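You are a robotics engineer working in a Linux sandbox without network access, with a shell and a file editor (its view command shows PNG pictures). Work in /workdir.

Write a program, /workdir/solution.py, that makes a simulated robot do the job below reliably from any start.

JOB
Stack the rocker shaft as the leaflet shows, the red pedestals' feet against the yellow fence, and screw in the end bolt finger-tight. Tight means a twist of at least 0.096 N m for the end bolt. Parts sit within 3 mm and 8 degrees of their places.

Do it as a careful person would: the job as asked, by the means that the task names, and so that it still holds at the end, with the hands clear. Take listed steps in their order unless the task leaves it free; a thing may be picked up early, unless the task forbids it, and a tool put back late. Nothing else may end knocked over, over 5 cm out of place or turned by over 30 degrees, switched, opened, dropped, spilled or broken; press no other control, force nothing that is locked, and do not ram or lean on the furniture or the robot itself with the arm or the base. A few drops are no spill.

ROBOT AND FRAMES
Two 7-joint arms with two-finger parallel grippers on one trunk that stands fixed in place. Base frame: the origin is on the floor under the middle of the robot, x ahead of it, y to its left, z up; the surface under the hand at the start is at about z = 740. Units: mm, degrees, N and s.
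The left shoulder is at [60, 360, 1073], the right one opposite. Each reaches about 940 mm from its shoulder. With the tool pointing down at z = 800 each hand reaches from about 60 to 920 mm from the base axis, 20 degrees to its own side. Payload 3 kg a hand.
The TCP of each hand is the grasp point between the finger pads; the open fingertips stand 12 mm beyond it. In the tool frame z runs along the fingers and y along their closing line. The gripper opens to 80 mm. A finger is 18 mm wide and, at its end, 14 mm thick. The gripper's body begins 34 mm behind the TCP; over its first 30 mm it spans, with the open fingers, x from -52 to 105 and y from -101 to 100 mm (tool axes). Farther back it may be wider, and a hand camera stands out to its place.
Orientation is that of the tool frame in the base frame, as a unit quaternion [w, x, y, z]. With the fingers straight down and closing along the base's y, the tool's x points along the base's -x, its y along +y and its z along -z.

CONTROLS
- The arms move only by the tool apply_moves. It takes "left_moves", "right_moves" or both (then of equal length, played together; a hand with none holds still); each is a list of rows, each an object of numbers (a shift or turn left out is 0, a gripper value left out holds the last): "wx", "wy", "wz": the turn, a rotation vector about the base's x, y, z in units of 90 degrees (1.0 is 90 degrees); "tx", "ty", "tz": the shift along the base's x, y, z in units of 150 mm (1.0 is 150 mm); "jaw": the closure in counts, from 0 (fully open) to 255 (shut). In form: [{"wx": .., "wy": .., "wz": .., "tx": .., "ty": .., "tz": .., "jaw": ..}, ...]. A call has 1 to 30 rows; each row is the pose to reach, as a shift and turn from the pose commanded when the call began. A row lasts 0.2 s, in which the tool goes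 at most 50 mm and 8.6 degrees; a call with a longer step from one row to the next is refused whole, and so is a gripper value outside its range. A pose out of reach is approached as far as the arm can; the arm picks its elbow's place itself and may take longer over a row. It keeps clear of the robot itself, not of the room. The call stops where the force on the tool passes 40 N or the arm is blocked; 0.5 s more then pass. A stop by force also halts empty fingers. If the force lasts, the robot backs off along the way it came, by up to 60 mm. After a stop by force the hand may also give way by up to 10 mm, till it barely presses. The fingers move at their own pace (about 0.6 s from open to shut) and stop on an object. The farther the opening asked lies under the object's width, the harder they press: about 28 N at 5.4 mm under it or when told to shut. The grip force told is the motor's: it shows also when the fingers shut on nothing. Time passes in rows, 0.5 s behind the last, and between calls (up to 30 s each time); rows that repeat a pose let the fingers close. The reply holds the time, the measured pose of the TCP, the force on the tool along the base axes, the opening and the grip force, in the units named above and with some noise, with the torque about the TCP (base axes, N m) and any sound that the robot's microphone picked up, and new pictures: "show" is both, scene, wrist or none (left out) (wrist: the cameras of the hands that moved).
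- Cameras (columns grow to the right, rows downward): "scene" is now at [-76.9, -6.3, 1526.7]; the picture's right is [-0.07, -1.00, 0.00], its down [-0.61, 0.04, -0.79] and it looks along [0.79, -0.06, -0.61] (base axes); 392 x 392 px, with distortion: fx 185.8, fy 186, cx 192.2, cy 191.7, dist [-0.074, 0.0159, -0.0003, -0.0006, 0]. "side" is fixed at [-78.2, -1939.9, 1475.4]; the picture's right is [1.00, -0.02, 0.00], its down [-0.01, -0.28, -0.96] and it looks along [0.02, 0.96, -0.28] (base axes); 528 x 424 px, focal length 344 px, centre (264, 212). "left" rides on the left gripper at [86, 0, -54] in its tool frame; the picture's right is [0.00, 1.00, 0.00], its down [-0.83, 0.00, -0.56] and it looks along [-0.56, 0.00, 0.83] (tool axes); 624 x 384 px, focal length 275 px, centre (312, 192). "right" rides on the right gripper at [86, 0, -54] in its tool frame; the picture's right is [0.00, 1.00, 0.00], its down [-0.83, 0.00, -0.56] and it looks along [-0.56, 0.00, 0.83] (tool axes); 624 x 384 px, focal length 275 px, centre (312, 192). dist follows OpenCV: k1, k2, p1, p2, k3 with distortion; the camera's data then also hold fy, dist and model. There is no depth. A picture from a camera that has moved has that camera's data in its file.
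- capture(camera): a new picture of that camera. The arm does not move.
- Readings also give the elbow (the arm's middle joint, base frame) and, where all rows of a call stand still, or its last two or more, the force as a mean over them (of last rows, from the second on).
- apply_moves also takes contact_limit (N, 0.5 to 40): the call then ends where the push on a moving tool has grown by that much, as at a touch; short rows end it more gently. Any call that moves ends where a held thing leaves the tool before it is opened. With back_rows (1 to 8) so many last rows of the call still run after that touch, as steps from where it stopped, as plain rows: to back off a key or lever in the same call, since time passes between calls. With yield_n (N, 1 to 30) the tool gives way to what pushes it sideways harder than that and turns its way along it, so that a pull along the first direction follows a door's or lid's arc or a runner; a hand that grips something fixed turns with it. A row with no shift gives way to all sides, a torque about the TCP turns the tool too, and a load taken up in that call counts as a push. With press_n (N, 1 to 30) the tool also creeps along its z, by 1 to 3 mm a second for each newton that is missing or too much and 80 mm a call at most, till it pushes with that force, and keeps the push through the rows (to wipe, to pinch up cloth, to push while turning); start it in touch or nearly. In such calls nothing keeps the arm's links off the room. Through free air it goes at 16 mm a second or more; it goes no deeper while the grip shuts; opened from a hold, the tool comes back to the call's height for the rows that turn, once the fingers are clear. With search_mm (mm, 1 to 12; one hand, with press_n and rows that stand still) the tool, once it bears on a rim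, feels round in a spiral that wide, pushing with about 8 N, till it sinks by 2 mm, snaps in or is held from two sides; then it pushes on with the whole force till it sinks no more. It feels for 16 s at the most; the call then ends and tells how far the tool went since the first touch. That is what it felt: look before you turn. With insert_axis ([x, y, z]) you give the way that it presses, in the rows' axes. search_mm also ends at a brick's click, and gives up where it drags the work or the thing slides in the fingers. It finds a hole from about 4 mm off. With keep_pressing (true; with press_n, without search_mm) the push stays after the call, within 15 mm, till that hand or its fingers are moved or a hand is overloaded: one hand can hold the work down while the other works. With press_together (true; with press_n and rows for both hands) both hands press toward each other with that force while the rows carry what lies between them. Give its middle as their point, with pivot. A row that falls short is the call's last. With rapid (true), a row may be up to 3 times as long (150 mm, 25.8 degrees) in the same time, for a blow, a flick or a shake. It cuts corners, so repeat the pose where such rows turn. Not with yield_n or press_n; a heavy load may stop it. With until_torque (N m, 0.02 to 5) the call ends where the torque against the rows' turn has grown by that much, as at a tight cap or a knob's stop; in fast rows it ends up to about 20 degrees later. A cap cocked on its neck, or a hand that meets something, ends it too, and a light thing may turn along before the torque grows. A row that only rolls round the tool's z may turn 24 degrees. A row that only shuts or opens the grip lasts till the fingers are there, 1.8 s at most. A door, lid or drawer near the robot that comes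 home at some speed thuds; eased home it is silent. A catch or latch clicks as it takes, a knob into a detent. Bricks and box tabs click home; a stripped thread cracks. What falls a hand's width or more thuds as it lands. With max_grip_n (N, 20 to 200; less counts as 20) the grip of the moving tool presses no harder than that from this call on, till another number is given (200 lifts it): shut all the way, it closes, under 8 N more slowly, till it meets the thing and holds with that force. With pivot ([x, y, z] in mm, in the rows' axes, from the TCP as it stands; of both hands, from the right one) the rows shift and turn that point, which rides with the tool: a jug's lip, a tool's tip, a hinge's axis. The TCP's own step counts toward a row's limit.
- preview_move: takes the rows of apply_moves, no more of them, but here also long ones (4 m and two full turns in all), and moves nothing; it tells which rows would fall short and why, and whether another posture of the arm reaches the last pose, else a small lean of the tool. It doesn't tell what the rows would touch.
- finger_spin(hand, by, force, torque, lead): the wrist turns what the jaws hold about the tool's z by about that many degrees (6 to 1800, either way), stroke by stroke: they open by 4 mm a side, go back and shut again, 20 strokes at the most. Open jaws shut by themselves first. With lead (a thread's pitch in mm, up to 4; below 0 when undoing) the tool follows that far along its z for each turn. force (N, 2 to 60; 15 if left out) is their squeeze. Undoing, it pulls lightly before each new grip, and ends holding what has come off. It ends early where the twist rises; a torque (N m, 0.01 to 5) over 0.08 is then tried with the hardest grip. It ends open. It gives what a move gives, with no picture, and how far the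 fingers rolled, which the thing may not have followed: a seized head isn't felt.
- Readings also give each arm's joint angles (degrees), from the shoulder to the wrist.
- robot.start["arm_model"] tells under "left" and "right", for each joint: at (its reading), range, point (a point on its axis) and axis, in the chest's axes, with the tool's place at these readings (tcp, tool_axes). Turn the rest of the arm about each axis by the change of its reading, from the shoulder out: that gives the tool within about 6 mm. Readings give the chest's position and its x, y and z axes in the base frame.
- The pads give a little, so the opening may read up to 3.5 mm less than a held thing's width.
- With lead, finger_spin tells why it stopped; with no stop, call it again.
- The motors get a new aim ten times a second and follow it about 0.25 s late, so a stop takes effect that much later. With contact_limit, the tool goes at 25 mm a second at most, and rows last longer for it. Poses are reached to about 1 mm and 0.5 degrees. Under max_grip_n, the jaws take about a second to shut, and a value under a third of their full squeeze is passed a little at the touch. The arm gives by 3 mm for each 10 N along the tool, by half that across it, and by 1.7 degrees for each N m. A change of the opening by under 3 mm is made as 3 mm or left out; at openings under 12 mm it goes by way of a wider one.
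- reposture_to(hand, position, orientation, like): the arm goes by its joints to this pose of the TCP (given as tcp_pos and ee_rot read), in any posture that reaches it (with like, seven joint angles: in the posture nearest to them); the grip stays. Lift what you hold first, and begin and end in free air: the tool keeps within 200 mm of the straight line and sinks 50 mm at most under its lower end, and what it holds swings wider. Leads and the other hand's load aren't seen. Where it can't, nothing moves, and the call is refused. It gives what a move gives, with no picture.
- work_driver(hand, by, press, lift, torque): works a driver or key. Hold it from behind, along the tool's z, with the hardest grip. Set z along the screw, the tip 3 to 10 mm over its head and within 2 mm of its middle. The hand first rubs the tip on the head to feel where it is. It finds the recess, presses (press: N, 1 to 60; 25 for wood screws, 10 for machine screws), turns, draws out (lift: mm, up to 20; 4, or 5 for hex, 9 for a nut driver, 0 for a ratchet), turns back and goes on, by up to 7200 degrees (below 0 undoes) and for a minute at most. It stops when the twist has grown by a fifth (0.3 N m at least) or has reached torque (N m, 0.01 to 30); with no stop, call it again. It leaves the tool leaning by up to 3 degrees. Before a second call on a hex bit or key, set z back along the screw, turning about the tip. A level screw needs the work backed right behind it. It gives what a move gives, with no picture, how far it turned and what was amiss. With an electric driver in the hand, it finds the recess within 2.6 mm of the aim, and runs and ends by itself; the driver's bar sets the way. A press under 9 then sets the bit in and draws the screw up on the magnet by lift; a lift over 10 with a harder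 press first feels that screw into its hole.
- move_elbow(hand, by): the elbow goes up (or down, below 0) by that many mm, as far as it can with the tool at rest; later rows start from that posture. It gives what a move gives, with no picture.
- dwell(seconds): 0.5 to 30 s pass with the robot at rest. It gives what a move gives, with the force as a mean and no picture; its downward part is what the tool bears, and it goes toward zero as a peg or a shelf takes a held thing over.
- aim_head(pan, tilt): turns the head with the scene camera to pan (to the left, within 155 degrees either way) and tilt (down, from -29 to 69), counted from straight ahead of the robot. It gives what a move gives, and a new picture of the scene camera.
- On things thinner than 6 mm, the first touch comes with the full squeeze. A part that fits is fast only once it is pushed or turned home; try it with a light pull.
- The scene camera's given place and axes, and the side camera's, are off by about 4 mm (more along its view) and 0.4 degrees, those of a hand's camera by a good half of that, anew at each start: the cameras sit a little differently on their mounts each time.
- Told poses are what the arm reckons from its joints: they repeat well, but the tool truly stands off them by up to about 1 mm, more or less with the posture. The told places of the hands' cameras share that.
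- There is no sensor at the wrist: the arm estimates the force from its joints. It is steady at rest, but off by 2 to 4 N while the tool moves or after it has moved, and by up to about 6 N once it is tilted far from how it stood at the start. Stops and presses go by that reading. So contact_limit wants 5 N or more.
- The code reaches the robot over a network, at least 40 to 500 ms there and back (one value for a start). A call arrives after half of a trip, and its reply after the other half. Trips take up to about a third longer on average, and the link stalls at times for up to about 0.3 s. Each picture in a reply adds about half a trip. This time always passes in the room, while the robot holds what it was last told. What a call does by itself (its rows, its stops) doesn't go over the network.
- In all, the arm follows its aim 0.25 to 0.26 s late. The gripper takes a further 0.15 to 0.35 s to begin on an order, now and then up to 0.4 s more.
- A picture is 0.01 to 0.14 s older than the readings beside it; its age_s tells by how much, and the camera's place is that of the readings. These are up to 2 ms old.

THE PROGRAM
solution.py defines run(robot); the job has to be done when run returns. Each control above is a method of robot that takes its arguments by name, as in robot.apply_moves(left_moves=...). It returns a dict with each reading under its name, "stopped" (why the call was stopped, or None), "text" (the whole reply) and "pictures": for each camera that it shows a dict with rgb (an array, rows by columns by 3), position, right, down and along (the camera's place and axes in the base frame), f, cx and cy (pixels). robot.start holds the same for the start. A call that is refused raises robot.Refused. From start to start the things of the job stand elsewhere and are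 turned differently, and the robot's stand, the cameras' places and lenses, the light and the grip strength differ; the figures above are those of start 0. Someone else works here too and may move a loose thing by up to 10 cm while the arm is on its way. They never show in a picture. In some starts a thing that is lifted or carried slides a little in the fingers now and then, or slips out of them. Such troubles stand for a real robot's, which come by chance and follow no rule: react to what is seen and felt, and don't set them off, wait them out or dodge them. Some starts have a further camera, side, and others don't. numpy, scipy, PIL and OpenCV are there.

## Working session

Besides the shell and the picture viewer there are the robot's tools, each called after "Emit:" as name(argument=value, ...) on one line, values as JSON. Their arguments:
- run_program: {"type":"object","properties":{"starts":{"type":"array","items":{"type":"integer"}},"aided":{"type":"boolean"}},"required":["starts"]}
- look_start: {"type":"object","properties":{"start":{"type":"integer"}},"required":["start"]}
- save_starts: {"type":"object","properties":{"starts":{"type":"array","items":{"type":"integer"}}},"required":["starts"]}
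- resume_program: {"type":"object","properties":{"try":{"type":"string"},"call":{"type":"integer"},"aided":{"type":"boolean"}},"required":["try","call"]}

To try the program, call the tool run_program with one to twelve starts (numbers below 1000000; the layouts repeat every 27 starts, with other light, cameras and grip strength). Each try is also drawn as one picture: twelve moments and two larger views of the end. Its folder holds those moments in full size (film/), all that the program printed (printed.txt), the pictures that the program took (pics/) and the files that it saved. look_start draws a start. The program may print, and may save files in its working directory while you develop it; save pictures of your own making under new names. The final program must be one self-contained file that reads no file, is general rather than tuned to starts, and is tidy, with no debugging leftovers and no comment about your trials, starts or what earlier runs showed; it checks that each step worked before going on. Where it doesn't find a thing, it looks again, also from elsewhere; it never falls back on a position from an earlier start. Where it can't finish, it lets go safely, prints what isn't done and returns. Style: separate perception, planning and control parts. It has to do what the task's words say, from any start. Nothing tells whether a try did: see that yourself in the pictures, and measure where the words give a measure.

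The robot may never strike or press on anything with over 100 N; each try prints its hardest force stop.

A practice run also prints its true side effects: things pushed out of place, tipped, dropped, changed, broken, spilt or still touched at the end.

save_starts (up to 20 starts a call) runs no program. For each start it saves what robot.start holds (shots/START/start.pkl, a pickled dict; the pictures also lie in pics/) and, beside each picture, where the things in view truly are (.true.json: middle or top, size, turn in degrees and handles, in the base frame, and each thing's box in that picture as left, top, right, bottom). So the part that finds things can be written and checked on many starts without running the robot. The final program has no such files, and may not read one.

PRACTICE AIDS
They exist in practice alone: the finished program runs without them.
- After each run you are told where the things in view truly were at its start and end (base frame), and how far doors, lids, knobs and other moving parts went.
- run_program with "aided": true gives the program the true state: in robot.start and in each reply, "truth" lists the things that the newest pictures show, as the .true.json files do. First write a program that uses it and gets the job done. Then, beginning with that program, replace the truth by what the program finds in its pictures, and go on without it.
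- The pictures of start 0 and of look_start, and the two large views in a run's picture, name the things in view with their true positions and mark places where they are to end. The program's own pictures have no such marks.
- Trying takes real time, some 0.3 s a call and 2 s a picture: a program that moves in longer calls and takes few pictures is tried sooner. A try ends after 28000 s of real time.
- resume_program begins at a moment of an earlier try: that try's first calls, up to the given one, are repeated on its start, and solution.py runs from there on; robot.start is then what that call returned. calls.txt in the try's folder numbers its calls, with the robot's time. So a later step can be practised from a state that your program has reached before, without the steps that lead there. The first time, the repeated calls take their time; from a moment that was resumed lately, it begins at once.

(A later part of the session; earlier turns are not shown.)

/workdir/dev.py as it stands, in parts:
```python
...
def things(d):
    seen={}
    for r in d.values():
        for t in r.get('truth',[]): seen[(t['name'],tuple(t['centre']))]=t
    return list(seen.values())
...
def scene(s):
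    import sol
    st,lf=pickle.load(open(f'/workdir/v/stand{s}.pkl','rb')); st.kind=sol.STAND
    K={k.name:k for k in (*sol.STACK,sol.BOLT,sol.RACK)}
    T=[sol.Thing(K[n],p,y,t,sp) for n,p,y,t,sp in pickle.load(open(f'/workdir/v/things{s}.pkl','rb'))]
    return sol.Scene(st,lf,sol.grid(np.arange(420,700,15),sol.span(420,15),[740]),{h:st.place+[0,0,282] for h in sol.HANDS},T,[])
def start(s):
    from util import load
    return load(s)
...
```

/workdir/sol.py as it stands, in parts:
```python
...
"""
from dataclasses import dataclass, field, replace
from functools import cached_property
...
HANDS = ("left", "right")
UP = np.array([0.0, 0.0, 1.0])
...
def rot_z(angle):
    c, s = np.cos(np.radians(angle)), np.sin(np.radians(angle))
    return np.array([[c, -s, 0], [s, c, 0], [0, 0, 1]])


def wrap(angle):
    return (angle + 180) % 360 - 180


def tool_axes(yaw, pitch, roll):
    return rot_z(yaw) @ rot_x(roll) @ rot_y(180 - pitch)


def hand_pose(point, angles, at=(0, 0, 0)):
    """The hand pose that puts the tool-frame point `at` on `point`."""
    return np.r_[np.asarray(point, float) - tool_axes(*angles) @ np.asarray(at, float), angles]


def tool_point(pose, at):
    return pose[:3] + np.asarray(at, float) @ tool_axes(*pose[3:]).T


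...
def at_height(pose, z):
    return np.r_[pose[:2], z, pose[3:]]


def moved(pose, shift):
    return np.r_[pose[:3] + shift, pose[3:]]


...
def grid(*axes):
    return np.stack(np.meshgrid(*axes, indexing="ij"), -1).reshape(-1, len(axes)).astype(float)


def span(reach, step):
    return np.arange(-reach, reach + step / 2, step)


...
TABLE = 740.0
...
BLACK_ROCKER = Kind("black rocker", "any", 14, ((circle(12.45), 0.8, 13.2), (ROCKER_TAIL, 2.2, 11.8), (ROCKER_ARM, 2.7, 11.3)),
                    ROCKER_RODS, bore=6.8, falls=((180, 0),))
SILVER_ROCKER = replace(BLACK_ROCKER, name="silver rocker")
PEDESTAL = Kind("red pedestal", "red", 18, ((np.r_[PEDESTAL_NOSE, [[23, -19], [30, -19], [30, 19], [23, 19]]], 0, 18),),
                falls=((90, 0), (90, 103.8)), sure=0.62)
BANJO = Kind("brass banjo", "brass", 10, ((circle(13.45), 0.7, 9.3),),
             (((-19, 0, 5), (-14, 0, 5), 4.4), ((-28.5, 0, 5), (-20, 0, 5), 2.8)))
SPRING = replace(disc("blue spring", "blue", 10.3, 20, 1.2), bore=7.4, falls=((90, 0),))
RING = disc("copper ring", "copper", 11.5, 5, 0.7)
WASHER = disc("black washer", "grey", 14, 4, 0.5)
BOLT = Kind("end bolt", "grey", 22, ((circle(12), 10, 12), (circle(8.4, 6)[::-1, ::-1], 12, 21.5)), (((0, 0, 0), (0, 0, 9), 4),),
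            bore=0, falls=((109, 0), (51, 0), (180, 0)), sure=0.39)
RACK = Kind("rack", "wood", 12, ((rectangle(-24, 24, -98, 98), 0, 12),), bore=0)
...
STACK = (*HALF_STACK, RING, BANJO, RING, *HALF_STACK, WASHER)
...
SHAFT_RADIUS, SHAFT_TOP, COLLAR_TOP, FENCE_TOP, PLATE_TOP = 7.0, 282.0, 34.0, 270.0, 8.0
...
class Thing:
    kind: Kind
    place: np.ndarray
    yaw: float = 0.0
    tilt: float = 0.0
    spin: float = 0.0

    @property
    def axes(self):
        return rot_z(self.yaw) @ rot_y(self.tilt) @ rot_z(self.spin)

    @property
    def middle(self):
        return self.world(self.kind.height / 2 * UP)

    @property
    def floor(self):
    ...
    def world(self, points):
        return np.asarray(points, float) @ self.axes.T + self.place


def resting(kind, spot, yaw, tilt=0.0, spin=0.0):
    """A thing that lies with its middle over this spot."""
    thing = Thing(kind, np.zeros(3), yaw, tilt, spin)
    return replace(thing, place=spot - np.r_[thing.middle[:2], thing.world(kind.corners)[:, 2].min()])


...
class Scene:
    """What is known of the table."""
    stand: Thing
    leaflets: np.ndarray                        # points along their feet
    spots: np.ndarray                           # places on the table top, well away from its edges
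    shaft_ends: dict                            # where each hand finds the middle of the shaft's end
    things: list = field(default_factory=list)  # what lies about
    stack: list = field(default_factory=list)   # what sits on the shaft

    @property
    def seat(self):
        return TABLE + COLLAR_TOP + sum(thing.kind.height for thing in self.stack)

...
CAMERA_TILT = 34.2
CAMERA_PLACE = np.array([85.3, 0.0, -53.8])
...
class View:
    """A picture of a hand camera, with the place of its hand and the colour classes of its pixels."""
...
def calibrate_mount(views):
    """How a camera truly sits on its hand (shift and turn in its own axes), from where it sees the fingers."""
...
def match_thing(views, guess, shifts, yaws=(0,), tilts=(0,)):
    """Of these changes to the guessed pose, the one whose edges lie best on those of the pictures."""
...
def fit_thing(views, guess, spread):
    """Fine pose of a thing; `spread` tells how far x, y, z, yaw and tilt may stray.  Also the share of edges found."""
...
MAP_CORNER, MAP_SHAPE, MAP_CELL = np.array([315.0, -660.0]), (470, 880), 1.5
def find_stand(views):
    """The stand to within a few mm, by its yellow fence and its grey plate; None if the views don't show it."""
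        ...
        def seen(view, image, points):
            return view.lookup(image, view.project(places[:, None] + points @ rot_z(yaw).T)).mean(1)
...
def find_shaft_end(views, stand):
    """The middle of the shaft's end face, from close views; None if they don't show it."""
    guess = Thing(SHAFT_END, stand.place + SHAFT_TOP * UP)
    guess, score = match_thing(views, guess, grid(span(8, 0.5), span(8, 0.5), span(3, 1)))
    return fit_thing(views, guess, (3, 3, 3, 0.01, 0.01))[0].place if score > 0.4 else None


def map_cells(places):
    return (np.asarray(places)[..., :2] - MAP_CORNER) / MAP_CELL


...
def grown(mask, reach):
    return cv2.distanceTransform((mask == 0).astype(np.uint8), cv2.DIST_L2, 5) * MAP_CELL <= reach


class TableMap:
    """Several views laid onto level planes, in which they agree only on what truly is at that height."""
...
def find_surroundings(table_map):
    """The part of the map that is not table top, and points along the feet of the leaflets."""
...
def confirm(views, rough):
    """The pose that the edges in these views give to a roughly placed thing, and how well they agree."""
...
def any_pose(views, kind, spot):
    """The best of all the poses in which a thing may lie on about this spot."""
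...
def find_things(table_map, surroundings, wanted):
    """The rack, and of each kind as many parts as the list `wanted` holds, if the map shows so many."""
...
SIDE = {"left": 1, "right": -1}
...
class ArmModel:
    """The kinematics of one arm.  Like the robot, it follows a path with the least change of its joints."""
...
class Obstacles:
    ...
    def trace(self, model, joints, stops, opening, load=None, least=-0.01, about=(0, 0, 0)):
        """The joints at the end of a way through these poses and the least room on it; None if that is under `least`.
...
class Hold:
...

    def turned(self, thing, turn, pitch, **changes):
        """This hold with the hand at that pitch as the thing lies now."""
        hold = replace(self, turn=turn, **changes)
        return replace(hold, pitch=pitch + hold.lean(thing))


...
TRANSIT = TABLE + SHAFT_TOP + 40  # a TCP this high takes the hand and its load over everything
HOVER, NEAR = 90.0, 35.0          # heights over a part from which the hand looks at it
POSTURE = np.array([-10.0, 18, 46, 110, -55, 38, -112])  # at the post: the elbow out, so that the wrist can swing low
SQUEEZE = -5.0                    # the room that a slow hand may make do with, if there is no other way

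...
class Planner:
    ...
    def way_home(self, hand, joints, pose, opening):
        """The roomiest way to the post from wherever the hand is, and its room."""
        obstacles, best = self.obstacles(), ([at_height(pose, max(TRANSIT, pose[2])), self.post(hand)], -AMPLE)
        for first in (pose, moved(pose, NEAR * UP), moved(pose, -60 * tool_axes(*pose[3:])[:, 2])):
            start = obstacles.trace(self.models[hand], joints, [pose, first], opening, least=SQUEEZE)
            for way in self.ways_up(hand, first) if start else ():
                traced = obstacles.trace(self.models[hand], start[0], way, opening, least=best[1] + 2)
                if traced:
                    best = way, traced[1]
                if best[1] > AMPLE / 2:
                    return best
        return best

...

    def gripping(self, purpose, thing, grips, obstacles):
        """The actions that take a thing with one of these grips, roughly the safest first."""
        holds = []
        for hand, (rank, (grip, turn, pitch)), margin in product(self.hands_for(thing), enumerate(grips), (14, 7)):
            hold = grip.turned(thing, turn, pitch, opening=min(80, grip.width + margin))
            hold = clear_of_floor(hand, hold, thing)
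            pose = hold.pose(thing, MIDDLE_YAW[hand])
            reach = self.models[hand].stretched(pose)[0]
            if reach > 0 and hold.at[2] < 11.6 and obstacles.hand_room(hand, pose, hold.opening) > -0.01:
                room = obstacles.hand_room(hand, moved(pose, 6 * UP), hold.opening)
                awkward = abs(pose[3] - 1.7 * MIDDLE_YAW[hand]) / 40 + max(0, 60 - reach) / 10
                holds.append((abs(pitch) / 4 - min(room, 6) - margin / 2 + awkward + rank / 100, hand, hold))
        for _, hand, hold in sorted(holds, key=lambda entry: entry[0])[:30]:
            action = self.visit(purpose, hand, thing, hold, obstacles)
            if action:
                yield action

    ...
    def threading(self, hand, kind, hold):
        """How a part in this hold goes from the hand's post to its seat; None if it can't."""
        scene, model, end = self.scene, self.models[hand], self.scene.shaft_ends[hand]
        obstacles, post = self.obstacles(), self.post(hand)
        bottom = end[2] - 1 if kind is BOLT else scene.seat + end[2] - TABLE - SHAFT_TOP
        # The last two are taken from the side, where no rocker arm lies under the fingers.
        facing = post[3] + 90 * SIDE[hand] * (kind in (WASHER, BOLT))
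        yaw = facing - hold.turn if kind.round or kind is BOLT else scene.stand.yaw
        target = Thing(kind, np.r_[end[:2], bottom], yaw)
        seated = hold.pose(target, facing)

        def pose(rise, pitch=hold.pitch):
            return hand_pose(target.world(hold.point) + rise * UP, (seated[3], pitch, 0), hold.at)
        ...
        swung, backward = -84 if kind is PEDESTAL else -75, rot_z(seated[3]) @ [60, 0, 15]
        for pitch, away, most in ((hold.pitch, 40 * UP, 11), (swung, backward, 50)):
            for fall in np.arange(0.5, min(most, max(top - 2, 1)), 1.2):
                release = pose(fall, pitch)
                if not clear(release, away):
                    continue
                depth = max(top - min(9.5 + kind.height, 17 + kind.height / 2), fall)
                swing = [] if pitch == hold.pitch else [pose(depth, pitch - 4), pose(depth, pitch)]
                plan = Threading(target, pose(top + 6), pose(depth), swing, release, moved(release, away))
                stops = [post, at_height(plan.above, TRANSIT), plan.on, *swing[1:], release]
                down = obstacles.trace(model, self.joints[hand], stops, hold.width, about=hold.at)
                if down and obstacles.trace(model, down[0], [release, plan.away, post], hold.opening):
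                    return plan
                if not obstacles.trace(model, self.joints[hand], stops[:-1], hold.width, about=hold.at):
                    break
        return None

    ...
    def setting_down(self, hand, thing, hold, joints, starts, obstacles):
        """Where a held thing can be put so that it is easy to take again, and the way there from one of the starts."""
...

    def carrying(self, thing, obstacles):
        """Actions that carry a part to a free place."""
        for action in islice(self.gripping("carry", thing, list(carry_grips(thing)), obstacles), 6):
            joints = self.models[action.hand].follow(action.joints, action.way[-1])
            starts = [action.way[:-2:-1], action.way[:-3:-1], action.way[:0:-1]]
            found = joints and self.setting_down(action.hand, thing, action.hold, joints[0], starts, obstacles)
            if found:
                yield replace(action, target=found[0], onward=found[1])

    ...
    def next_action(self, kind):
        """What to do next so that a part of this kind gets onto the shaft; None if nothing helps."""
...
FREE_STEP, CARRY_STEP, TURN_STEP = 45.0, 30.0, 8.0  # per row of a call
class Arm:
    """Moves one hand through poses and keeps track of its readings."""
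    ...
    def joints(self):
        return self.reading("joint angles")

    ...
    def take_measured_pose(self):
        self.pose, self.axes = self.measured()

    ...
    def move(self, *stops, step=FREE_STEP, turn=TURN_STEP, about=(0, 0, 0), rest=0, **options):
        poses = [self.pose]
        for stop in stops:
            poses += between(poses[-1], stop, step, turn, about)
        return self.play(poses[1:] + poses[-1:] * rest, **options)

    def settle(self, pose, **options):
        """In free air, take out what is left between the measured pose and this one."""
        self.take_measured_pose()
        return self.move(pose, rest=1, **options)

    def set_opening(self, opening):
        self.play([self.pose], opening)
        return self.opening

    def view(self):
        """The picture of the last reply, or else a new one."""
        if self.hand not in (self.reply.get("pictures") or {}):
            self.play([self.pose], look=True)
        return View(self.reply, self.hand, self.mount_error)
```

```bash
cd /workdir && cat > src/e_look.py <<'EOF'


# ======================================================================================================
# Perception: close looks at a part on the table, in the hand and on the shaft
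# ======================================================================================================

SEEN = 0.3  # under this score, close views don't show a thing


def table_spots(surroundings):
    """Places on the table top, well away from its edges."""
    cells = np.argwhere(~grown(surroundings, 75)[::10, ::10]) * 10
    return np.c_[MAP_CORNER + MAP_CELL * cells, np.full(len(cells), TABLE)]


def on_table(views, thing):
    """The exact pose of a thing that should lie about there; None if it doesn't."""
    found, score = confirm(views, thing)
    if score < thing.kind.sure or not thing.upright or thing.kind is BOLT:
        found, score = max((found, score), any_pose(views, thing.kind, thing.spot), key=lambda trial: trial[1])
    return fit_thing(views, found, (2, 2, 0.01, 4, 0.01))[0] if score > SEEN else None


def in_hand(view, expected):
    """The exact pose of a held part, which may have slid and turned between the pads; None if it isn't seen."""
    yaws = [0] if expected.kind.round else span(10, 5)
    found, score = match_thing([view], expected, grid([0], span(2, 1), np.arange(-9, 4)), yaws, span(18, 6))
    return fit_thing([view], found, (1.5, 1, 2, 5, 5))[0] if score > SEEN else None


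def on_shaft(view, target):
    """The height and turn of the part that went onto the shaft last; None if it isn't seen."""
    yaws = [0] if target.kind.round else span(45, 3)
    found, score = match_thing([view], target, grid(span(1, 1), span(1, 1), np.arange(-2, 12)), yaws)
    return fit_thing([view], found, (0.7, 0.7, 2, 4, 0.01))[0] if score > SEEN else None
EOF
cat > src/i_task.py <<'EOF'


# ======================================================================================================
# Control: the job
# ======================================================================================================

# From where each camera looks down on its half of the table, and with what opening of the fingers.
SURVEY = (((560, 200, 1150), 80), ((730, 200, 1150), 14), ((700, 60, 1160), 45))
SECOND_SURVEY = (((480, 400, 1150), 80), ((760, 400, 1160), 80), ((480, 40, 1150), 80))
NUDGES = ((0, 0, 0), (-2, 0, 0), (2, 0, 0), (0, 2, 0), (0, -2, 0), (-4, 0, 0), (4, 0, 0))
BOLT_TORQUE, BOLT_LEAD = 0.15, 1.25
MOST_ACTIONS = 24  # for one step of the leaflet


class ChangeOfPlan(Exception):
    """A closer look has corrected what was known."""


class Setback(ChangeOfPlan):
    """Something isn't as it was thought to be, so the whole table needs a new look."""


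class Stuck(Exception):
    """The job can't be finished."""


def expect(condition, trouble):
    if not condition:
        raise Setback(trouble)


def caution(room):
    """Options for a move that leaves this much room."""
    return dict(contact_limit=10) if room < 6 else {}


def parking(hand):
    return np.array([560, 500 * SIDE[hand], 1090, -180 * SIDE[hand], -CAMERA_TILT, 0])


class Job:
    """One arm works at a time, while the other waits at its side of the table."""

    def __init__(self, robot):
        self.arms = {hand: Arm(robot, hand) for hand in HANDS}
        self.models = {hand: ArmModel(robot.start, hand) for hand in HANDS}
        self.scene = self.planner = None
        self.arm = None    # the one at work
        self.held = None   # the part in its fingers, and the hold
        self.unseen = []   # places at which a close look showed nothing
        self.bolted = False

    @property
    def to_do(self):
        return [*STACK[len(self.scene.stack) if self.scene else 0:], BOLT][:0 if self.bolted else None]

    def work(self):
        for hand, arm in self.arms.items():
            arm.move(np.r_[parking(hand)[:2], 1120, arm.pose[3:]], parking(hand))
        outdated = True
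        while self.to_do:
            steps = len(self.to_do)
            for attempt in range(MOST_ACTIONS):
                try:
                    if outdated:
                        self.survey()
                        outdated = False
                    self.act(self.to_do[0])
                except ChangeOfPlan as trouble:
                    print(f"{self.to_do[0].name}: {trouble}")
                    outdated |= isinstance(trouble, Setback)
                    self.recover()
                if len(self.to_do) < steps:
                    break
            else:
                raise Stuck(f"the {self.to_do[0].name} doesn't get to its place")
        self.use(None)

    def act(self, kind):
        action = self.planner.next_action(kind)
        expect(action, "no way to get at it")
        self.use(action.hand)
        self.to_post()
        pose = self.approach(action)
        {"stack": self.stack, "carry": self.carry, "drag": self.drag}[action.purpose](action, pose)

    # ---- getting about ----

    def use(self, hand):
        if self.arm and self.arm.hand != hand:
            self.arm.move(parking(self.arm.hand))
        self.arm = self.arms.get(hand)

    def to_post(self):
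        """Go straight to the post, and undo any drift of the arm's posture."""
        arm = self.arm
        post, posture = self.planner.post(arm.hand), self.planner.postures[arm.hand]
        if np.abs(arm.pose - post).max() > 0.5:
            expect(arm.move(post), "the hand was stopped before its post")
        if np.abs(arm.joints - posture).max() > 7:
            arm.move(moved(post, 45 * UP))
            arm.reposture(posture)
            arm.move(post)
        self.planner.joints[arm.hand] = arm.joints

    def go_home(self):
        arm = self.arm
        way, room = self.planner.way_home(arm.hand, arm.joints, arm.pose, arm.opening)
        step = CARRY_STEP if self.held else FREE_STEP
        expect(arm.move(*way[:2], step=step, **caution(room)) and arm.move(*way[2:], step=step), "the way back is blocked")
        self.to_post()

    def recover(self):
        """Get the working hand back to its post, empty."""
        for _ in range(4 if self.arm and self.planner else 0):
            try:
                if self.held and self.arm.opening < self.held[1].width - 8:
                    self.held = None
                self.go_home()
                return self.held and self.put_aside()
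            except ChangeOfPlan as trouble:
                print(f"on the way back: {trouble}")
        if self.planner:
            raise Stuck("the hand doesn't get free")

    def let_go(self):
        """Put down what is held and take the hands away, as far as that still goes."""
        with suppress(Stuck, self.arms["left"].robot.Refused):
            self.recover()
            self.use(None)
        if self.held:
            self.arm.move(at_height(self.arm.pose, TABLE), step=10, contact_limit=6)
            self.arm.set_opening(self.held[1].opening)
            self.arm.move(at_height(self.arm.pose, TRANSIT), contact_limit=10)

    # ---- looking ----

    def look_down(self, place, opening, pitch=-CAMERA_TILT):
        arm = self.arm
        arm.move(hand_pose(place, (-180 * SIDE[arm.hand], pitch, 0), CAMERA_PLACE), opening=opening, rest=3, look=True)
        return arm.view()

    def look_over_table(self, stations):
        views = [self.look_down(np.multiply(place, [1, SIDE[self.arm.hand], 1]), opening) for place, opening in stations]
        if not self.arm.mount_error.any():
            self.arm.mount_error[:] = calibrate_mount(views)[0]
        return views

    def survey(self):
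        """Find the stand and all that is still to go onto it."""
        views, close = [], {}
        for hand in sorted(HANDS, key=lambda hand: self.arm is not self.arms[hand]):
            self.use(hand)
            views += self.look_over_table(SURVEY)
            stand = find_stand(views)
            if stand is None:
                views += self.look_over_table(SECOND_SURVEY)
                stand = find_stand(views)
            expect(stand, "the stand isn't seen")
            close[hand] = [self.look_down(stand.place + [ahead, 0, SHAFT_TOP + 123], 80, -25) for ahead in (-15, 45)]
            views += close[hand]
        if self.scene is None or np.linalg.norm((stand.place - self.scene.stand.place)[:2]) > 10:
            self.place_stand(stand, views, close)
        if not self.map_table(views):
            for hand in sorted(HANDS, key=lambda hand: self.arm is not self.arms[hand]):
                self.use(hand)
                views += self.look_over_table(SECOND_SURVEY)
            self.map_table(views)

    def place_stand(self, rough, views, close):
        ends = {hand: find_shaft_end(close[hand], rough) for hand in HANDS}
        expect(all(end is not None for end in ends.values()), "the shaft's end isn't seen")
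        stand = settle_stand(views, rough, np.mean(list(ends.values()), 0))
        stack = [replace(thing, place=np.r_[stand.place[:2], thing.place[2]], yaw=stand.yaw) for thing in self.scene.stack] if self.scene else []
        self.scene = Scene(stand, ends, stack)
        self.planner = Planner(self.models, self.scene)

    def map_table(self, views):
        """Tells whether all that is wanted was found."""
        scene = self.scene
        table_map = TableMap(views, scene.stand, sum(thing.kind.height for thing in scene.stack))
        surroundings, scene.leaflets = find_surroundings(table_map)
        scene.spots = table_spots(surroundings)
        scene.things = find_things(table_map, surroundings, self.to_do)
        return sum(thing.kind is not RACK for thing in scene.things) >= len(self.to_do)

    def relocate(self, thing, views):
        """Correct a part's pose by close views of it.  Tells how far it was off, in mm or half degrees."""
        found = on_table(views, thing)
        if found is None:
            # If a survey since has found it at the same place again, it is only hidden from here.
            hidden_before = any(np.linalg.norm(place - thing.place) < 6 for place in self.unseen)
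            self.unseen.append(thing.place)
            expect(hidden_before, f"the {thing.kind.name} isn't where it was")
            return 0
        turn = 0 if thing.kind.round and thing.upright else abs(wrap(found.yaw - thing.yaw))
        off = max(np.linalg.norm(found.middle - thing.middle), turn / 2, abs(found.tilt - thing.tilt))
        thing.place, thing.yaw, thing.tilt, thing.spin = found.place, found.yaw, found.tilt, found.spin
        return off

    def check_neighbours(self, thing, view):
        for other in self.scene.things:
            if other is not thing and other.kind is not RACK and np.linalg.norm(other.place - thing.place) < 90:
                found, score = confirm([view], other)
                if score > other.kind.sure:
                    other.place, other.yaw = found.place, found.yaw

    def check_hold(self):
        """Look at the held part; the hold in which it truly is."""
        (thing, hold), arm = self.held, self.arm
        level = np.array([0, 0, 0, 180, hold.pitch, 0])
        found = in_hand(arm.view().as_from(level), hold.part(thing.kind, level))
        expect(found, "it isn't seen in the fingers")
        self.held = thing, hold.as_found(found, level, arm.opening)
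        return self.held[1]

    # ---- taking and leaving ----

    def approach(self, action):
        """Bring the hand over its part, looking at it twice on the way down.  Returns the pose at the part."""
        arm, thing, hold = self.arm, action.thing, action.hold
        expect(arm.move(*action.way[1:-1], opening=hold.opening), "the hand was stopped on its way")
        pose, views, room = action.pose, [], action.room
        for height in (HOVER, NEAR):
            expect(arm.move(moved(pose, height * UP), rest=1, look=True, **caution(room)), "the hand touched something")
            views.append(arm.view())
            off = self.relocate(thing, views)
            if height == HOVER:
                self.check_neighbours(thing, views[0])
            pose = hold.pose(thing, action.pose[3])
            room = self.planner.room_at(action, pose, arm.joints, arm.pose)
            if off > 16 or room is None:
                raise ChangeOfPlan(f"the {thing.kind.name} needs another approach")
        arm.settle(moved(pose, 22 * UP), **caution(room))
        return pose

    def grasp(self, action, pose):
        arm, thing, hold = self.arm, action.thing, action.hold
        arm.move(pose, step=4, contact_limit=8)
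        expect(np.linalg.norm(arm.pose[:3] - pose[:3]) < 2, "the fingers landed on something")
        if abs(arm.set_opening(0) - hold.width) > 3.5:
            arm.set_opening(hold.opening)
            raise Setback("the fingers didn't close on it")
        self.scene.things.remove(thing)
        self.held = thing, hold
        self.take_along([moved(pose, NEAR * UP)], step=10)

    def take_along(self, stops, step=CARRY_STEP, **options):
        arrived = self.arm.move(*stops, step=step, **options)
        expect(self.arm.opening > self.held[1].width - 8, "it slipped out of the fingers")
        expect(arrived, "the hand was stopped with its load")

    def release(self):
        self.arm.set_opening(self.held[1].opening)
        self.held = None

    def set_down(self, target, way):
        """Follow this way with the held part, leave it at the end and see how it lies."""
        arm, (*_, hover, pose) = self.arm, way
        self.take_along(way[:-1])
        arm.move(moved(pose, 14 * UP), step=15, contact_limit=10)
        arm.move(moved(pose, -UP), step=2, contact_limit=5)
        if arm.pose[2] - pose[2] > 9:
            self.scene.spots = self.scene.spots[np.linalg.norm(self.scene.spots - target.spot, axis=1) > 70]
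            raise Setback("the place for it isn't free")
        self.release()
        self.leave(resting(target.kind, target.spot, target.yaw, target.tilt * (not target.upright), target.spin), hover)

    def leave(self, thing, above):
        self.scene.things.append(thing)
        self.arm.move(moved(self.arm.pose, 20 * UP), step=7, contact_limit=10)
        self.arm.move(above, rest=1, look=True)
        self.relocate(thing, [self.arm.view()])
        self.go_home()

    def put_aside(self):
        found = self.planner.putting_aside(self.arm.hand, *self.held)
        if found is None:
            raise Stuck("there is no free place on the table")
        self.set_down(*found)

    def carry(self, action, pose):
        self.grasp(action, pose)
        self.set_down(action.target, action.onward)

    def drag(self, action, pose):
        arm, thing = self.arm, action.thing
        touched = not arm.move(moved(pose, -4 * UP), step=1.5, contact_limit=5)
        expect(touched and np.linalg.norm(arm.pose[:3] - pose[:3]) < 3.5, "the fingertip didn't land on it")
        pressed, shift = moved(arm.pose, -0.8 * UP), action.onward[1][:3] - action.onward[0][:3]
        arm.move(pressed, moved(pressed, shift), step=5, contact_limit=20)
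        self.scene.things.remove(thing)
        self.leave(replace(thing, place=thing.place + (arm.pose - pressed)[:3] * [1, 1, 0]), moved(arm.pose, NEAR * UP))

    # ---- the shaft ----

    def stack(self, action, pose):
        arm, kind = self.arm, action.thing.kind
        self.grasp(action, pose)
        self.take_along(action.way[::-1], rest=1, look=True)
        self.planner.joints[arm.hand] = arm.joints
        hold = self.check_hold()
        plan = hold.is_like(action.hold, kind) and self.planner.threading(arm.hand, kind, hold)
        if not plan:
            raise ChangeOfPlan("it has slid in the fingers")
        if kind is BOLT:
            self.screw_in(plan)
        else:
            self.thread(plan)
            self.lower(plan, hold)
            self.scene.stack.append(plan.target)
            self.check_seat(plan, hold)
        self.go_home()

    def thread(self, plan):
        """Get the held part onto the shaft, feeling round for it if it lands on the shaft's end."""
        arm = self.arm
        self.take_along([at_height(plan.above, TRANSIT), plan.above])
        for nudge in NUDGES:
            arm.settle(moved(plan.above, nudge))
            arm.move(moved(plan.on, nudge), step=4, contact_limit=12)
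            if arm.pose[2] < max(plan.on[2] + 1.2, plan.above[2] - ABOVE - 6):
                return
            self.take_along([at_height(arm.pose, plan.above[2])])
        raise Setback("it doesn't go onto the shaft")

    def lower(self, plan, hold):
        """Swing the hand round to the front, take the part down the shaft and let go of it."""
        arm = self.arm
        for pose in plan.swing:
            if not arm.move(pose, about=hold.at):
                arm.move(pose, about=hold.at)
        if arm.pose[2] - plan.release[2] > 12:
            for _ in range(3):
                if arm.move(moved(plan.release, 10 * UP), step=15, contact_limit=20):
                    break
        arm.move(plan.release, step=2.5, contact_limit=8)
        self.release()
        arm.move(plan.away, step=15, rest=1, look=True)

    def check_seat(self, plan, hold):
        """See that the part lies on the one below and points the right way; turn it if it doesn't."""
        found = on_shaft(self.arm.view(), plan.target)
        print(f"{plan.target.kind.name} stacked", found and (round(found.place[2] - plan.target.place[2], 1), round(found.yaw - plan.target.yaw, 1)))

    def screw_in(self, plan):
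        arm = self.arm
        self.take_along([at_height(plan.above, TRANSIT), plan.above])
        for nudge in NUDGES:
            arm.settle(moved(plan.above, np.divide(nudge, 2)))
            arm.move(moved(plan.on, np.divide(nudge, 2) - 4 * UP), step=2, contact_limit=6)
            if arm.pose[2] < plan.above[2] - ABOVE - 1.2:
                break
            self.take_along([at_height(arm.pose, plan.above[2])])
        else:
            raise Setback("it doesn't go into its hole")
        start, self.held = arm.pose[2], None
        for _ in range(6):
            if "torque" in (arm.spin(1080, BOLT_TORQUE, BOLT_LEAD) or ""):
                break
        print("bolt sank", start - arm.pose[2], plan.above[2] - ABOVE - start, arm.reply["stopped"])
        self.bolted = True
        arm.move(moved(arm.pose, 40 * UP), step=10)


def run(robot):
    job = Job(robot)
    try:
        job.work()
        print("Done: the shaft is stacked and its end bolt is tight.")
    except (Stuck, robot.Refused) as trouble:
        job.let_go()
        print(f"Stopped because {trouble}. Not done: {', '.join(kind.name for kind in job.to_do)}.")
EOF
python - <<'EOF'
def sub(p,*pairs):
    p='/workdir/src/'+p; s=open(p).read()
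    for a,b in pairs:
        assert a in s,(p,a); s=s.replace(a,b)
    open(p,'w').write(s)
open('/workdir/ed.py','w').write('''def sub(p,*pairs):
    p='/workdir/src/'+p; s=open(p).read()
    for a,b in pairs:
        assert s.count(a)==1,(p,a,s.count(a)); s=s.replace(a,b)
    open(p,'w').write(s)
def cut(p,a,b,new):
    p='/workdir/src/'+p; s=open(p).read(); i=s.index(a); j=s.index(b,i) if b else len(s)
    open(p,'w').write(s[:i]+new+s[j:])
''')
sub('a_base.py',("from dataclasses import","from contextlib import suppress\nfrom copy import copy\nfrom dataclasses import"))
sub('b_parts.py',('''    leaflets: np.ndarray                        # points along their feet
    spots: np.ndarray                           # places on the table top, well away from its edges
    shaft_ends: dict                            # where each hand finds the middle of the shaft's end
    things: list = field(default_factory=list)  # what lies about
    stack: list = field(default_factory=list)   # what sits on the shaft
''','''    shaft_ends: dict             # where each hand finds the middle of the shaft's end
    stack: list                  # what sits on the shaft
    things: list = None          # what lies about
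    leaflets: np.ndarray = None  # points along their feet
    spots: np.ndarray = None     # places on the table top, well away from its edges
'''))
sub('a_base.py',("dataclass, field, replace","dataclass, replace"))
sub('c_view.py',('''    @property
    def eye(self):''','''    def as_from(self, pose):
        """This picture as if the hand had taken it at another pose, which is all one to what it holds."""
        view = copy(self)
        view.tcp, view.axes = pose[:3], tool_axes(*pose[3:])
        return view

    @property
    def eye(self):'''))
sub('e_find.py',('''def map_cells(places):''','''def settle_stand(views, rough, shaft_end):
    """The stand under this end of its shaft, with its exact turn."""
    stand, _ = match_thing(views, replace(rough, place=np.r_[shaft_end[:2], TABLE]), np.zeros((1, 3)), span(5, 1))
    return replace(stand, yaw=fit_thing(views, stand, (1, 1, 1, 3, 0.01))[0].yaw)


def map_cells(places):'''),
("    return cv2.distanceTransform((mask == 0).astype(np.uint8), cv2.DIST_L2, 5) * MAP_CELL <= reach","    return cv2.distanceTransform((mask == 0).astype(np.uint8), cv2.DIST_L2, 5) <= reach / MAP_CELL"))
sub('g_plan.py',('''    def turned(self, thing''','''    def part(self, kind, pose):
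        """The part that a hand at this pose, with the hold's own pitch, has in its fingers."""
        spin = 180 - self.turn
        return Thing(kind, tool_point(pose, self.at) - rot_z(pose[3] - self.turn) @ self.point, pose[3] - 180, 0, spin)

    def as_found(self, thing, pose, width):
        """The hold in which a hand at this pose truly has its part."""
        at = (thing.world(self.point) - pose[:3]) @ tool_axes(*pose[3:])
        return replace(self, at=at, width=width, turn=pose[3] - thing.yaw - thing.spin, pitch=self.pitch - thing.tilt)

    def is_like(self, other, kind):
        """Whether it is as good as the other hold.  The bolt has to lie on the axis about which the wrist spins."""
        if kind is BOLT:
            return np.hypot(*self.at[:2]) < 1.5 and self.at[2] < 13 and abs(self.pitch) < 5
        slid = np.linalg.norm(np.subtract(self.at, other.at))
        return slid < 4.5 and abs(wrap(self.turn - other.turn)) < 12 and abs(self.pitch - other.pitch) < 15

    def turned(self, thing'''),
("SQUEEZE = -5.0 ","ABOVE = 9.0                       # the height over the shaft's end from which a part is fed on\nSQUEEZE = -5.0 "),
("pose(top + 6)","pose(top + ABOVE)"),
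("bottom = end[2] - 1 if kind is BOLT","bottom = end[2] - 2.5 if kind is BOLT"),
("for first in (pose, moved(pose, NEAR * UP), moved(pose, -60 * tool_axes(*pose[3:])[:, 2])):","for first in (pose, moved(pose, NEAR * UP), moved(pose, HOVER * UP), moved(pose, -60 * tool_axes(*pose[3:])[:, 2])):"),
("                    best = way, traced[1]\n","                    best = way, min(traced[1], start[1])\n"),
('''    def gripping(self''','''    def room_at(self, action, pose, joints, start):
        """The room on an action's last stretch, if it goes from `start` to this pose; None if there is too little."""
        obstacles, model = self.obstacles(action.thing), self.models[action.hand]
        traced = obstacles.trace(model, joints, [start, moved(pose, 22 * UP), pose], action.hold.opening,
                                 least=(SQUEEZE if action.purpose == "drag" else 0) - 1)
        return traced and traced[1]

    def gripping(self'''),
('''    def carrying(self''','''    def putting_aside(self, hand, thing, hold):
        """The same for a hand at its post."""
        return self.setting_down(hand, thing, hold, self.joints[hand], [[self.post(hand)]], self.obstacles())

    def carrying(self'''))
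s=open('/workdir/src/h_arm.py').read()
s=s.replace('''    def view(self):''','''    def reposture(self, joints):
        """Take the posture that is nearest to these joints, if the robot finds a way to."""
        orientation = np.roll(Rotation.from_matrix(self.axes).as_quat(), 1)
        with suppress(self.robot.Refused):
            self.reply = self.robot.reposture_to(hand=self.hand, position=self.pose[:3].tolist(),
                                                 orientation=orientation.tolist(), like=joints.tolist())
            self.take_measured_pose()

    def spin(self, angle, torque, lead):
        """Screw in what is between the fingers.  Tells why that stopped early, if it did."""
        self.reply = self.robot.finger_spin(hand=self.hand, by=angle, force=15, torque=torque, lead=lead)
        self.take_measured_pose()
        return self.reply["stopped"]

    def view(self):''')
open('/workdir/src/h_arm.py','w').write(s.rstrip('\n')+'\n')
s=open('/workdir/dev.py').read()
s=s.replace("return sol.Scene(st,lf,sol.grid(np.arange(420,700,15),sol.span(420,15),[740]),{h:st.place+[0,0,282] for h in sol.HANDS},T,[])","return sol.Scene(st,{h:st.place+[0,0,282] for h in sol.HANDS},[],T,lf,sol.grid(np.arange(420,700,15),sol.span(420,15),[740]))")
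open('/workdir/dev.py','w').write(s)
EOF
cat > dbg.py <<'EOF'

# ---------------- dev only: logging against truth ----------------
import pickle, time, os, traceback
np.set_printoptions(suppress=True,precision=1,linewidth=200)
cv2.setNumThreads(1)
G=dict(truth=[],t=0,n=0,k=0,reply=None)
def U_(a): return np.array([np.cos(np.radians(a)),np.sin(np.radians(a))])
def true_thing_(t):
    n=t['name']; c=np.array(t['centre'],float); y=t['yaw']
    K={'exhaust rocker':BLACK_ROCKER,'intake rocker':SILVER_ROCKER,'rocker pedestal':PEDESTAL,'oil feed banjo':BANJO,'spacer spring':SPRING,'copper ring':RING,'thrust washer':WASHER}.get(n,BOLT if 'bolt' in n else None)
    if K is None: return None
    if n.endswith('rocker'): c[:2]+=-5*U_(y)+2.2*U_(y+90)
    if 'pedestal' in n: c[:2]-=8.5*U_(y+90)
    if 'banjo' in n: c[:2]+=7.5*U_(y+90)
    c[2]=t['foot_top_z'][0]
    return Thing(K,c,wrap(y+90),t['tilt'])
def near_(kind,place):
    c=[t for t in map(true_thing_,G['truth']) if t and t.kind is kind]
    return min(c,key=lambda t:np.linalg.norm(t.place-place)) if c else None
LOG=open('log.txt','w')
def log(*a): print(f"[{G['n']} {G['t']:.0f}]",*a,file=LOG,flush=True)
_print=print
def print(*a,**k):
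    if 'file' not in k: log('PRINT',*a)
    if 'file' in k or 'stacked' not in str(a[0]): _print(*a,**k)
class Spy:
    def __init__(s,r): s.r=r; s.start=r.start; s.Refused=r.Refused
    def __getattr__(s,n):
        f=getattr(s.r,n)
        def g(**k):
            r=f(**k); G['n']+=1; G['t']=r.get('t',G['t']); G['reply']=r
            if r.get('truth') and r.get('pictures'): G['truth']=r['truth']
            h=k.get('hand') or ('left' if 'left_moves' in k else 'right')
            if r.get('stopped'): log('  stop',n,k.get('contact_limit'),np.array(r[h+'_tcp_pos']),np.array(r[h+'_wrist_force']),r[h+'_grip_width'],r['stopped'][:100])
            snd=[l for l in r['text'].split('\n') if 'sound' in l or 'heard' in l]
            if snd: log('  ',snd)
            return r
        return g
_vi=View.__init__
def vi(self,reply,hand,me):
    _vi(self,reply,hand,me); self.raw=(dict({k:v for k,v in reply.items() if k not in('text','pictures')},pictures={hand:dict(reply['pictures'][hand])}),hand,me)
View.__init__=vi
def keep_(tag,views,thing,extra=None):
    G['k']+=1; pickle.dump(([v.raw for v in views],(thing.kind.name,thing.place,thing.yaw,thing.tilt,thing.spin),extra),open(f"{G['k']:03d}_{tag}.pkl",'wb')); return G['k']
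def sc_(views,f): return match_thing(views,f,np.zeros((1,3)))[1] if f else 0
_ot=on_table
def on_table(views,thing):
    k=keep_('table',views,thing); f=_ot(views,thing); t=near_(thing.kind,(f or thing).place)
    log(f'  table#{k}',thing.kind.name,len(views),'s%.2f'%sc_(views,f),f and (f.place,round(f.yaw),f.tilt),'moved',f and f.place-thing.place,'err',f and t and (f.place-t.place,round(wrap(f.yaw-t.yaw),1),t.tilt)); return f
_ih=in_hand
def in_hand(view,e):
    k=keep_('hand',[view],e,(view.tcp,view.axes)); f=_ih(view,e); r,h,_=view.raw; t=near_(e.kind,np.array(r[h+'_tcp_pos']))
    log(f'  hand#{k}','s%.2f'%sc_([view],f),f and (f.place-e.place,round(f.yaw,1),round(f.tilt,1)),'w',view.opening,'true tilt',t and t.tilt); return f
_os=on_shaft
def on_shaft(view,e):
    k=keep_('shaft',[view],e); f=_os(view,e); t=near_(e.kind,e.place)
    log(f'  shaft#{k}',e.kind.name,'s%.2f'%sc_([view],f),f and (f.place-e.place,round(f.yaw-e.yaw,1)),'true',t and (t.place-e.place,round(t.yaw,1),t.tilt)); return f
_na=Planner.next_action
def na(self,kind):
    t0=time.time(); a=_na(self,kind)
    log('ACTION',len(self.scene.stack),kind.name,a and (a.purpose,a.hand,a.thing.kind.name,a.pose,'room %.0f'%a.room,'open %.0f'%a.hold.opening,a.target and (a.target.place,a.target.tilt)),'%.0fs'%(time.time()-t0)); return a
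Planner.next_action=na
_mt=Job.map_table
def mt(self,views):
    ok=_mt(self,views); s=self.scene; k=keep_('survey',views,s.stand,len(s.stack))
    log(f'SURVEY#{k}',ok,len(s.things),s.stand.place,round(s.stand.yaw,1),s.shaft_ends,[(t.kind.name,t.place,t.tilt) for t in s.things if t.tilt or t.kind is BOLT]); return ok
Job.map_table=mt
_run=run
def run(robot):
    try: _run(Spy(robot))
    except Exception: log(traceback.format_exc()); raise
EOF
./build.sh dbg.py; cat src/*.py > sol.py; python -m pyflakes sol.py 2>/dev/null | head; cat > build.sh <<'EOF'
#!/bin/bash
cd /workdir; cat src/*.py "$@" > solution.py; cat src/*.py > sol.py
EOF
python -c "import sol"
```

```text
(no output)
```

Emit:
run_program(starts=[0,2], aided=true)

```text
start 0: the program ran to its end; ended at 2659 s after 1078 calls; force stops 3, the hardest at 44 N; side effects: none; picture: runs/027_start0/film.png
truly, at the start (base frame, mm): exhaust rocker middle [592.0, 214.0, 747.0], turned 85.0 degrees; rocker pedestal middle [576.0, -24.0, 749.0], turned 175.0 degrees; intake rocker middle [579.0, 64.0, 747.0], turned 135.0 degrees; spacer spring middle [803.0, -254.0, 750.0], turned 45.0 degrees; intake rocker middle [641.0, 215.0, 747.0], turned 85.0 degrees; rocker pedestal middle [765.0, -148.0, 749.0], turned 169.0 degrees; exhaust rocker middle [674.0, 104.0, 747.0], turned -102.0 degrees; copper ring middle [605.0, -125.0, 766.0], turned -86.0 degrees; oil feed banjo middle [748.0, -243.0, 745.0], turned -11.0 degrees; copper ring middle [605.0, -175.0, 766.0], turned -95.0 degrees; exhaust rocker middle [744.0, 119.0, 747.0], turned -77.0 degrees; rocker pedestal middle [797.0, -1.0, 749.0], turned -74.0 degrees; intake rocker middle [742.0, 225.0, 747.0], turned -99.0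 degrees; spacer spring middle [497.0, -66.0, 750.0], turned -146.0 degrees; intake rocker middle [834.0, 104.0, 747.0], turned -178.0 degrees; rocker pedestal middle [844.0, -166.0, 749.0], turned -173.0 degrees
truly, at the end (base frame, mm): exhaust rocker middle [709.0, -5.0, 781.0], turned -85.0 degrees; rocker pedestal middle [718.0, 0.0, 929.0], turned -89.0 degrees; intake rocker middle [708.0, -5.0, 813.0], turned -87.0 degrees; intake rocker middle [709.0, -5.0, 945.0], turned -87.0 degrees; rocker pedestal middle [718.0, 0.0, 797.0], turned -91.0 degrees; exhaust rocker middle [712.0, -5.0, 913.0], turned -89.0 degrees; exhaust rocker middle [708.0, -5.0, 1011.0], turned -90.0 degrees; rocker pedestal middle [718.0, 0.0, 863.0], turned -91.0 degrees; intake rocker middle [708.0, -5.0, 979.0], turned -90.0 degrees; intake rocker middle [709.0, -5.0, 847.0], turned -88.0 degrees; rocker pedestal middle [718.0, 0.0, 995.0], turned -90.0 degrees; exhaust rocker middle [712.0, -5.0, 879.0], turned -50.0 degrees; end bolt middle [495.0, -165.0, 751.0], turned 61.0 degrees; file-fit piston ring middle [330.0, 800.0, 901.0], turned 177.0 degrees
black rocker: the fingertip didn't land on it
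red pedestal: it slipped out of the fingers
blue spring: it has slid in the fingers
black rocker: it slipped out of the fingers
red pedestal: the fingers landed on something
blue spring: it has slid in the fingers
blue spring: it has slid in the fingers
end bolt: it isn't seen in the fingers
end bolt: the end bolt needs another approach
end bolt: the end bolt needs another approach
end bolt: it isn't seen in the fingers
end bolt: the end bolt needs another approach
end bolt: the end bolt needs another approach
end bolt: the end bolt needs another approach
end bolt: the end bolt needs another approach
end bolt: it isn't seen in the fingers
end bolt: the end bolt needs another approach
end bolt: it isn't seen in the fingers
end bolt: the end bolt needs another approach
end bolt: the end bolt needs another approach
end bolt: it isn't seen in the fingers
end bolt: the end bolt needs another approach
end bolt: the end bolt needs another approach
end bolt: it isn't seen in the fingers
end bolt: the end bolt needs another approach
end bolt: it isn't seen in the fingers
end bolt: the end bolt needs another approach
end bolt: the end bolt needs another approach
end bolt: the end bolt needs another approach
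end bolt: the end bolt needs another approach
end bolt: the end bolt needs another approach
Stopped because the end bolt doesn't get to its place. Not done: end bolt.

start 2: the program ran to its end; ended at 2569 s after 1069 calls; force stops 7, the hardest at 61 N; side effects: none; picture: runs/027_start2/film.png
truly, at the start (base frame, mm): exhaust rocker middle [620.0, 54.0, 747.0], turned -81.0 degrees; rocker pedestal middle [624.0, -96.0, 749.0], turned 119.0 degrees; intake rocker middle [469.0, 20.0, 747.0], turned -85.0 degrees; spacer spring middle [698.0, -319.0, 750.0], turned 128.0 degrees; intake rocker middle [644.0, 195.0, 747.0], turned -90.0 degrees; rocker pedestal middle [633.0, -266.0, 749.0], turned -69.0 degrees; exhaust rocker middle [675.0, 55.0, 747.0], turned -95.0 degrees; copper ring middle [519.0, -63.0, 766.0], turned -105.0 degrees; oil feed banjo middle [788.0, -370.0, 745.0], turned 151.0 degrees; copper ring middle [503.0, -110.0, 766.0], turned -114.0 degrees; exhaust rocker middle [747.0, 32.0, 747.0], turned 161.0 degrees; rocker pedestal middle [802.0, -122.0, 749.0], turned 123.0 degrees; intake rocker middle [735.0, 198.0, 747.0], turned 89.0 degrees; spacer spring middle [626.0, -422.0, 750.0], turned 129.0 degrees; intake rocker middle [817.0, 5.0, 747.0], turned 95.0 degrees; rocker pedestal middle [719.0, -187.0, 749.0], turned -159.0 degrees
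truly, at the end (base frame, mm): exhaust rocker middle [709.0, -55.0, 781.0], turned -84.0 degrees; rocker pedestal middle [718.0, -50.0, 797.0], turned -89.0 degrees; intake rocker middle [708.0, -55.0, 979.0], turned -89.0 degrees; intake rocker middle [709.0, -55.0, 847.0], turned -86.0 degrees; rocker pedestal middle [718.0, -50.0, 929.0], turned -91.0 degrees; exhaust rocker middle [708.0, -55.0, 1011.0], turned -89.0 degrees; exhaust rocker middle [708.0, -55.0, 879.0], turned -86.0 degrees; rocker pedestal middle [718.0, -50.0, 995.0], turned -90.0 degrees; intake rocker middle [708.0, -55.0, 813.0], turned -86.0 degrees; intake rocker middle [712.0, -55.0, 945.0], turned -56.0 degrees; rocker pedestal middle [718.0, -50.0, 863.0], turned -90.0 degrees; exhaust rocker middle [712.0, -55.0, 913.0], turned -48.0 degrees; thrust washer middle [710.0, -51.0, 1020.0], turned -134.0 degrees; end bolt middle [585.0, -180.0, 751.0], turned -75.0 degrees
black rocker: the red pedestal isn't where it was
silver rocker: it isn't seen in the fingers
blue spring: it has slid in the fingers
blue spring: it has slid in the fingers
blue spring: it has slid in the fingers
blue spring: it has slid in the fingers
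blue spring: it has slid in the fingers
end bolt: the end bolt needs another approach
end bolt: the end bolt needs another approach
end bolt: it isn't seen in the fingers
end bolt: the end bolt needs another approach
end bolt: it isn't seen in the fingers
end bolt: the end bolt needs another approach
end bolt: the end bolt needs another approach
end bolt: it isn't seen in the fingers
end bolt: the end bolt needs another approach
end bolt: it isn't seen in the fingers
end bolt: the end bolt needs another approach
end bolt: the end bolt needs another approach
end bolt: the end bolt needs another approach
end bolt: it isn't seen in the fingers
end bolt: the end bolt needs another approach
end bolt: the end bolt needs another approach
end bolt: the end bolt needs another approach
end bolt: the end bolt needs another approach
end bolt: the end bolt needs another approach
end bolt: the end bolt needs another approach
end bolt: the end bolt needs another approach
end bolt: the end bolt needs another approach
end bolt: it isn't seen in the fingers
end bolt: the end bolt needs another approach
Stopped because the end bolt doesn't get to its place. Not done: end bolt.
```

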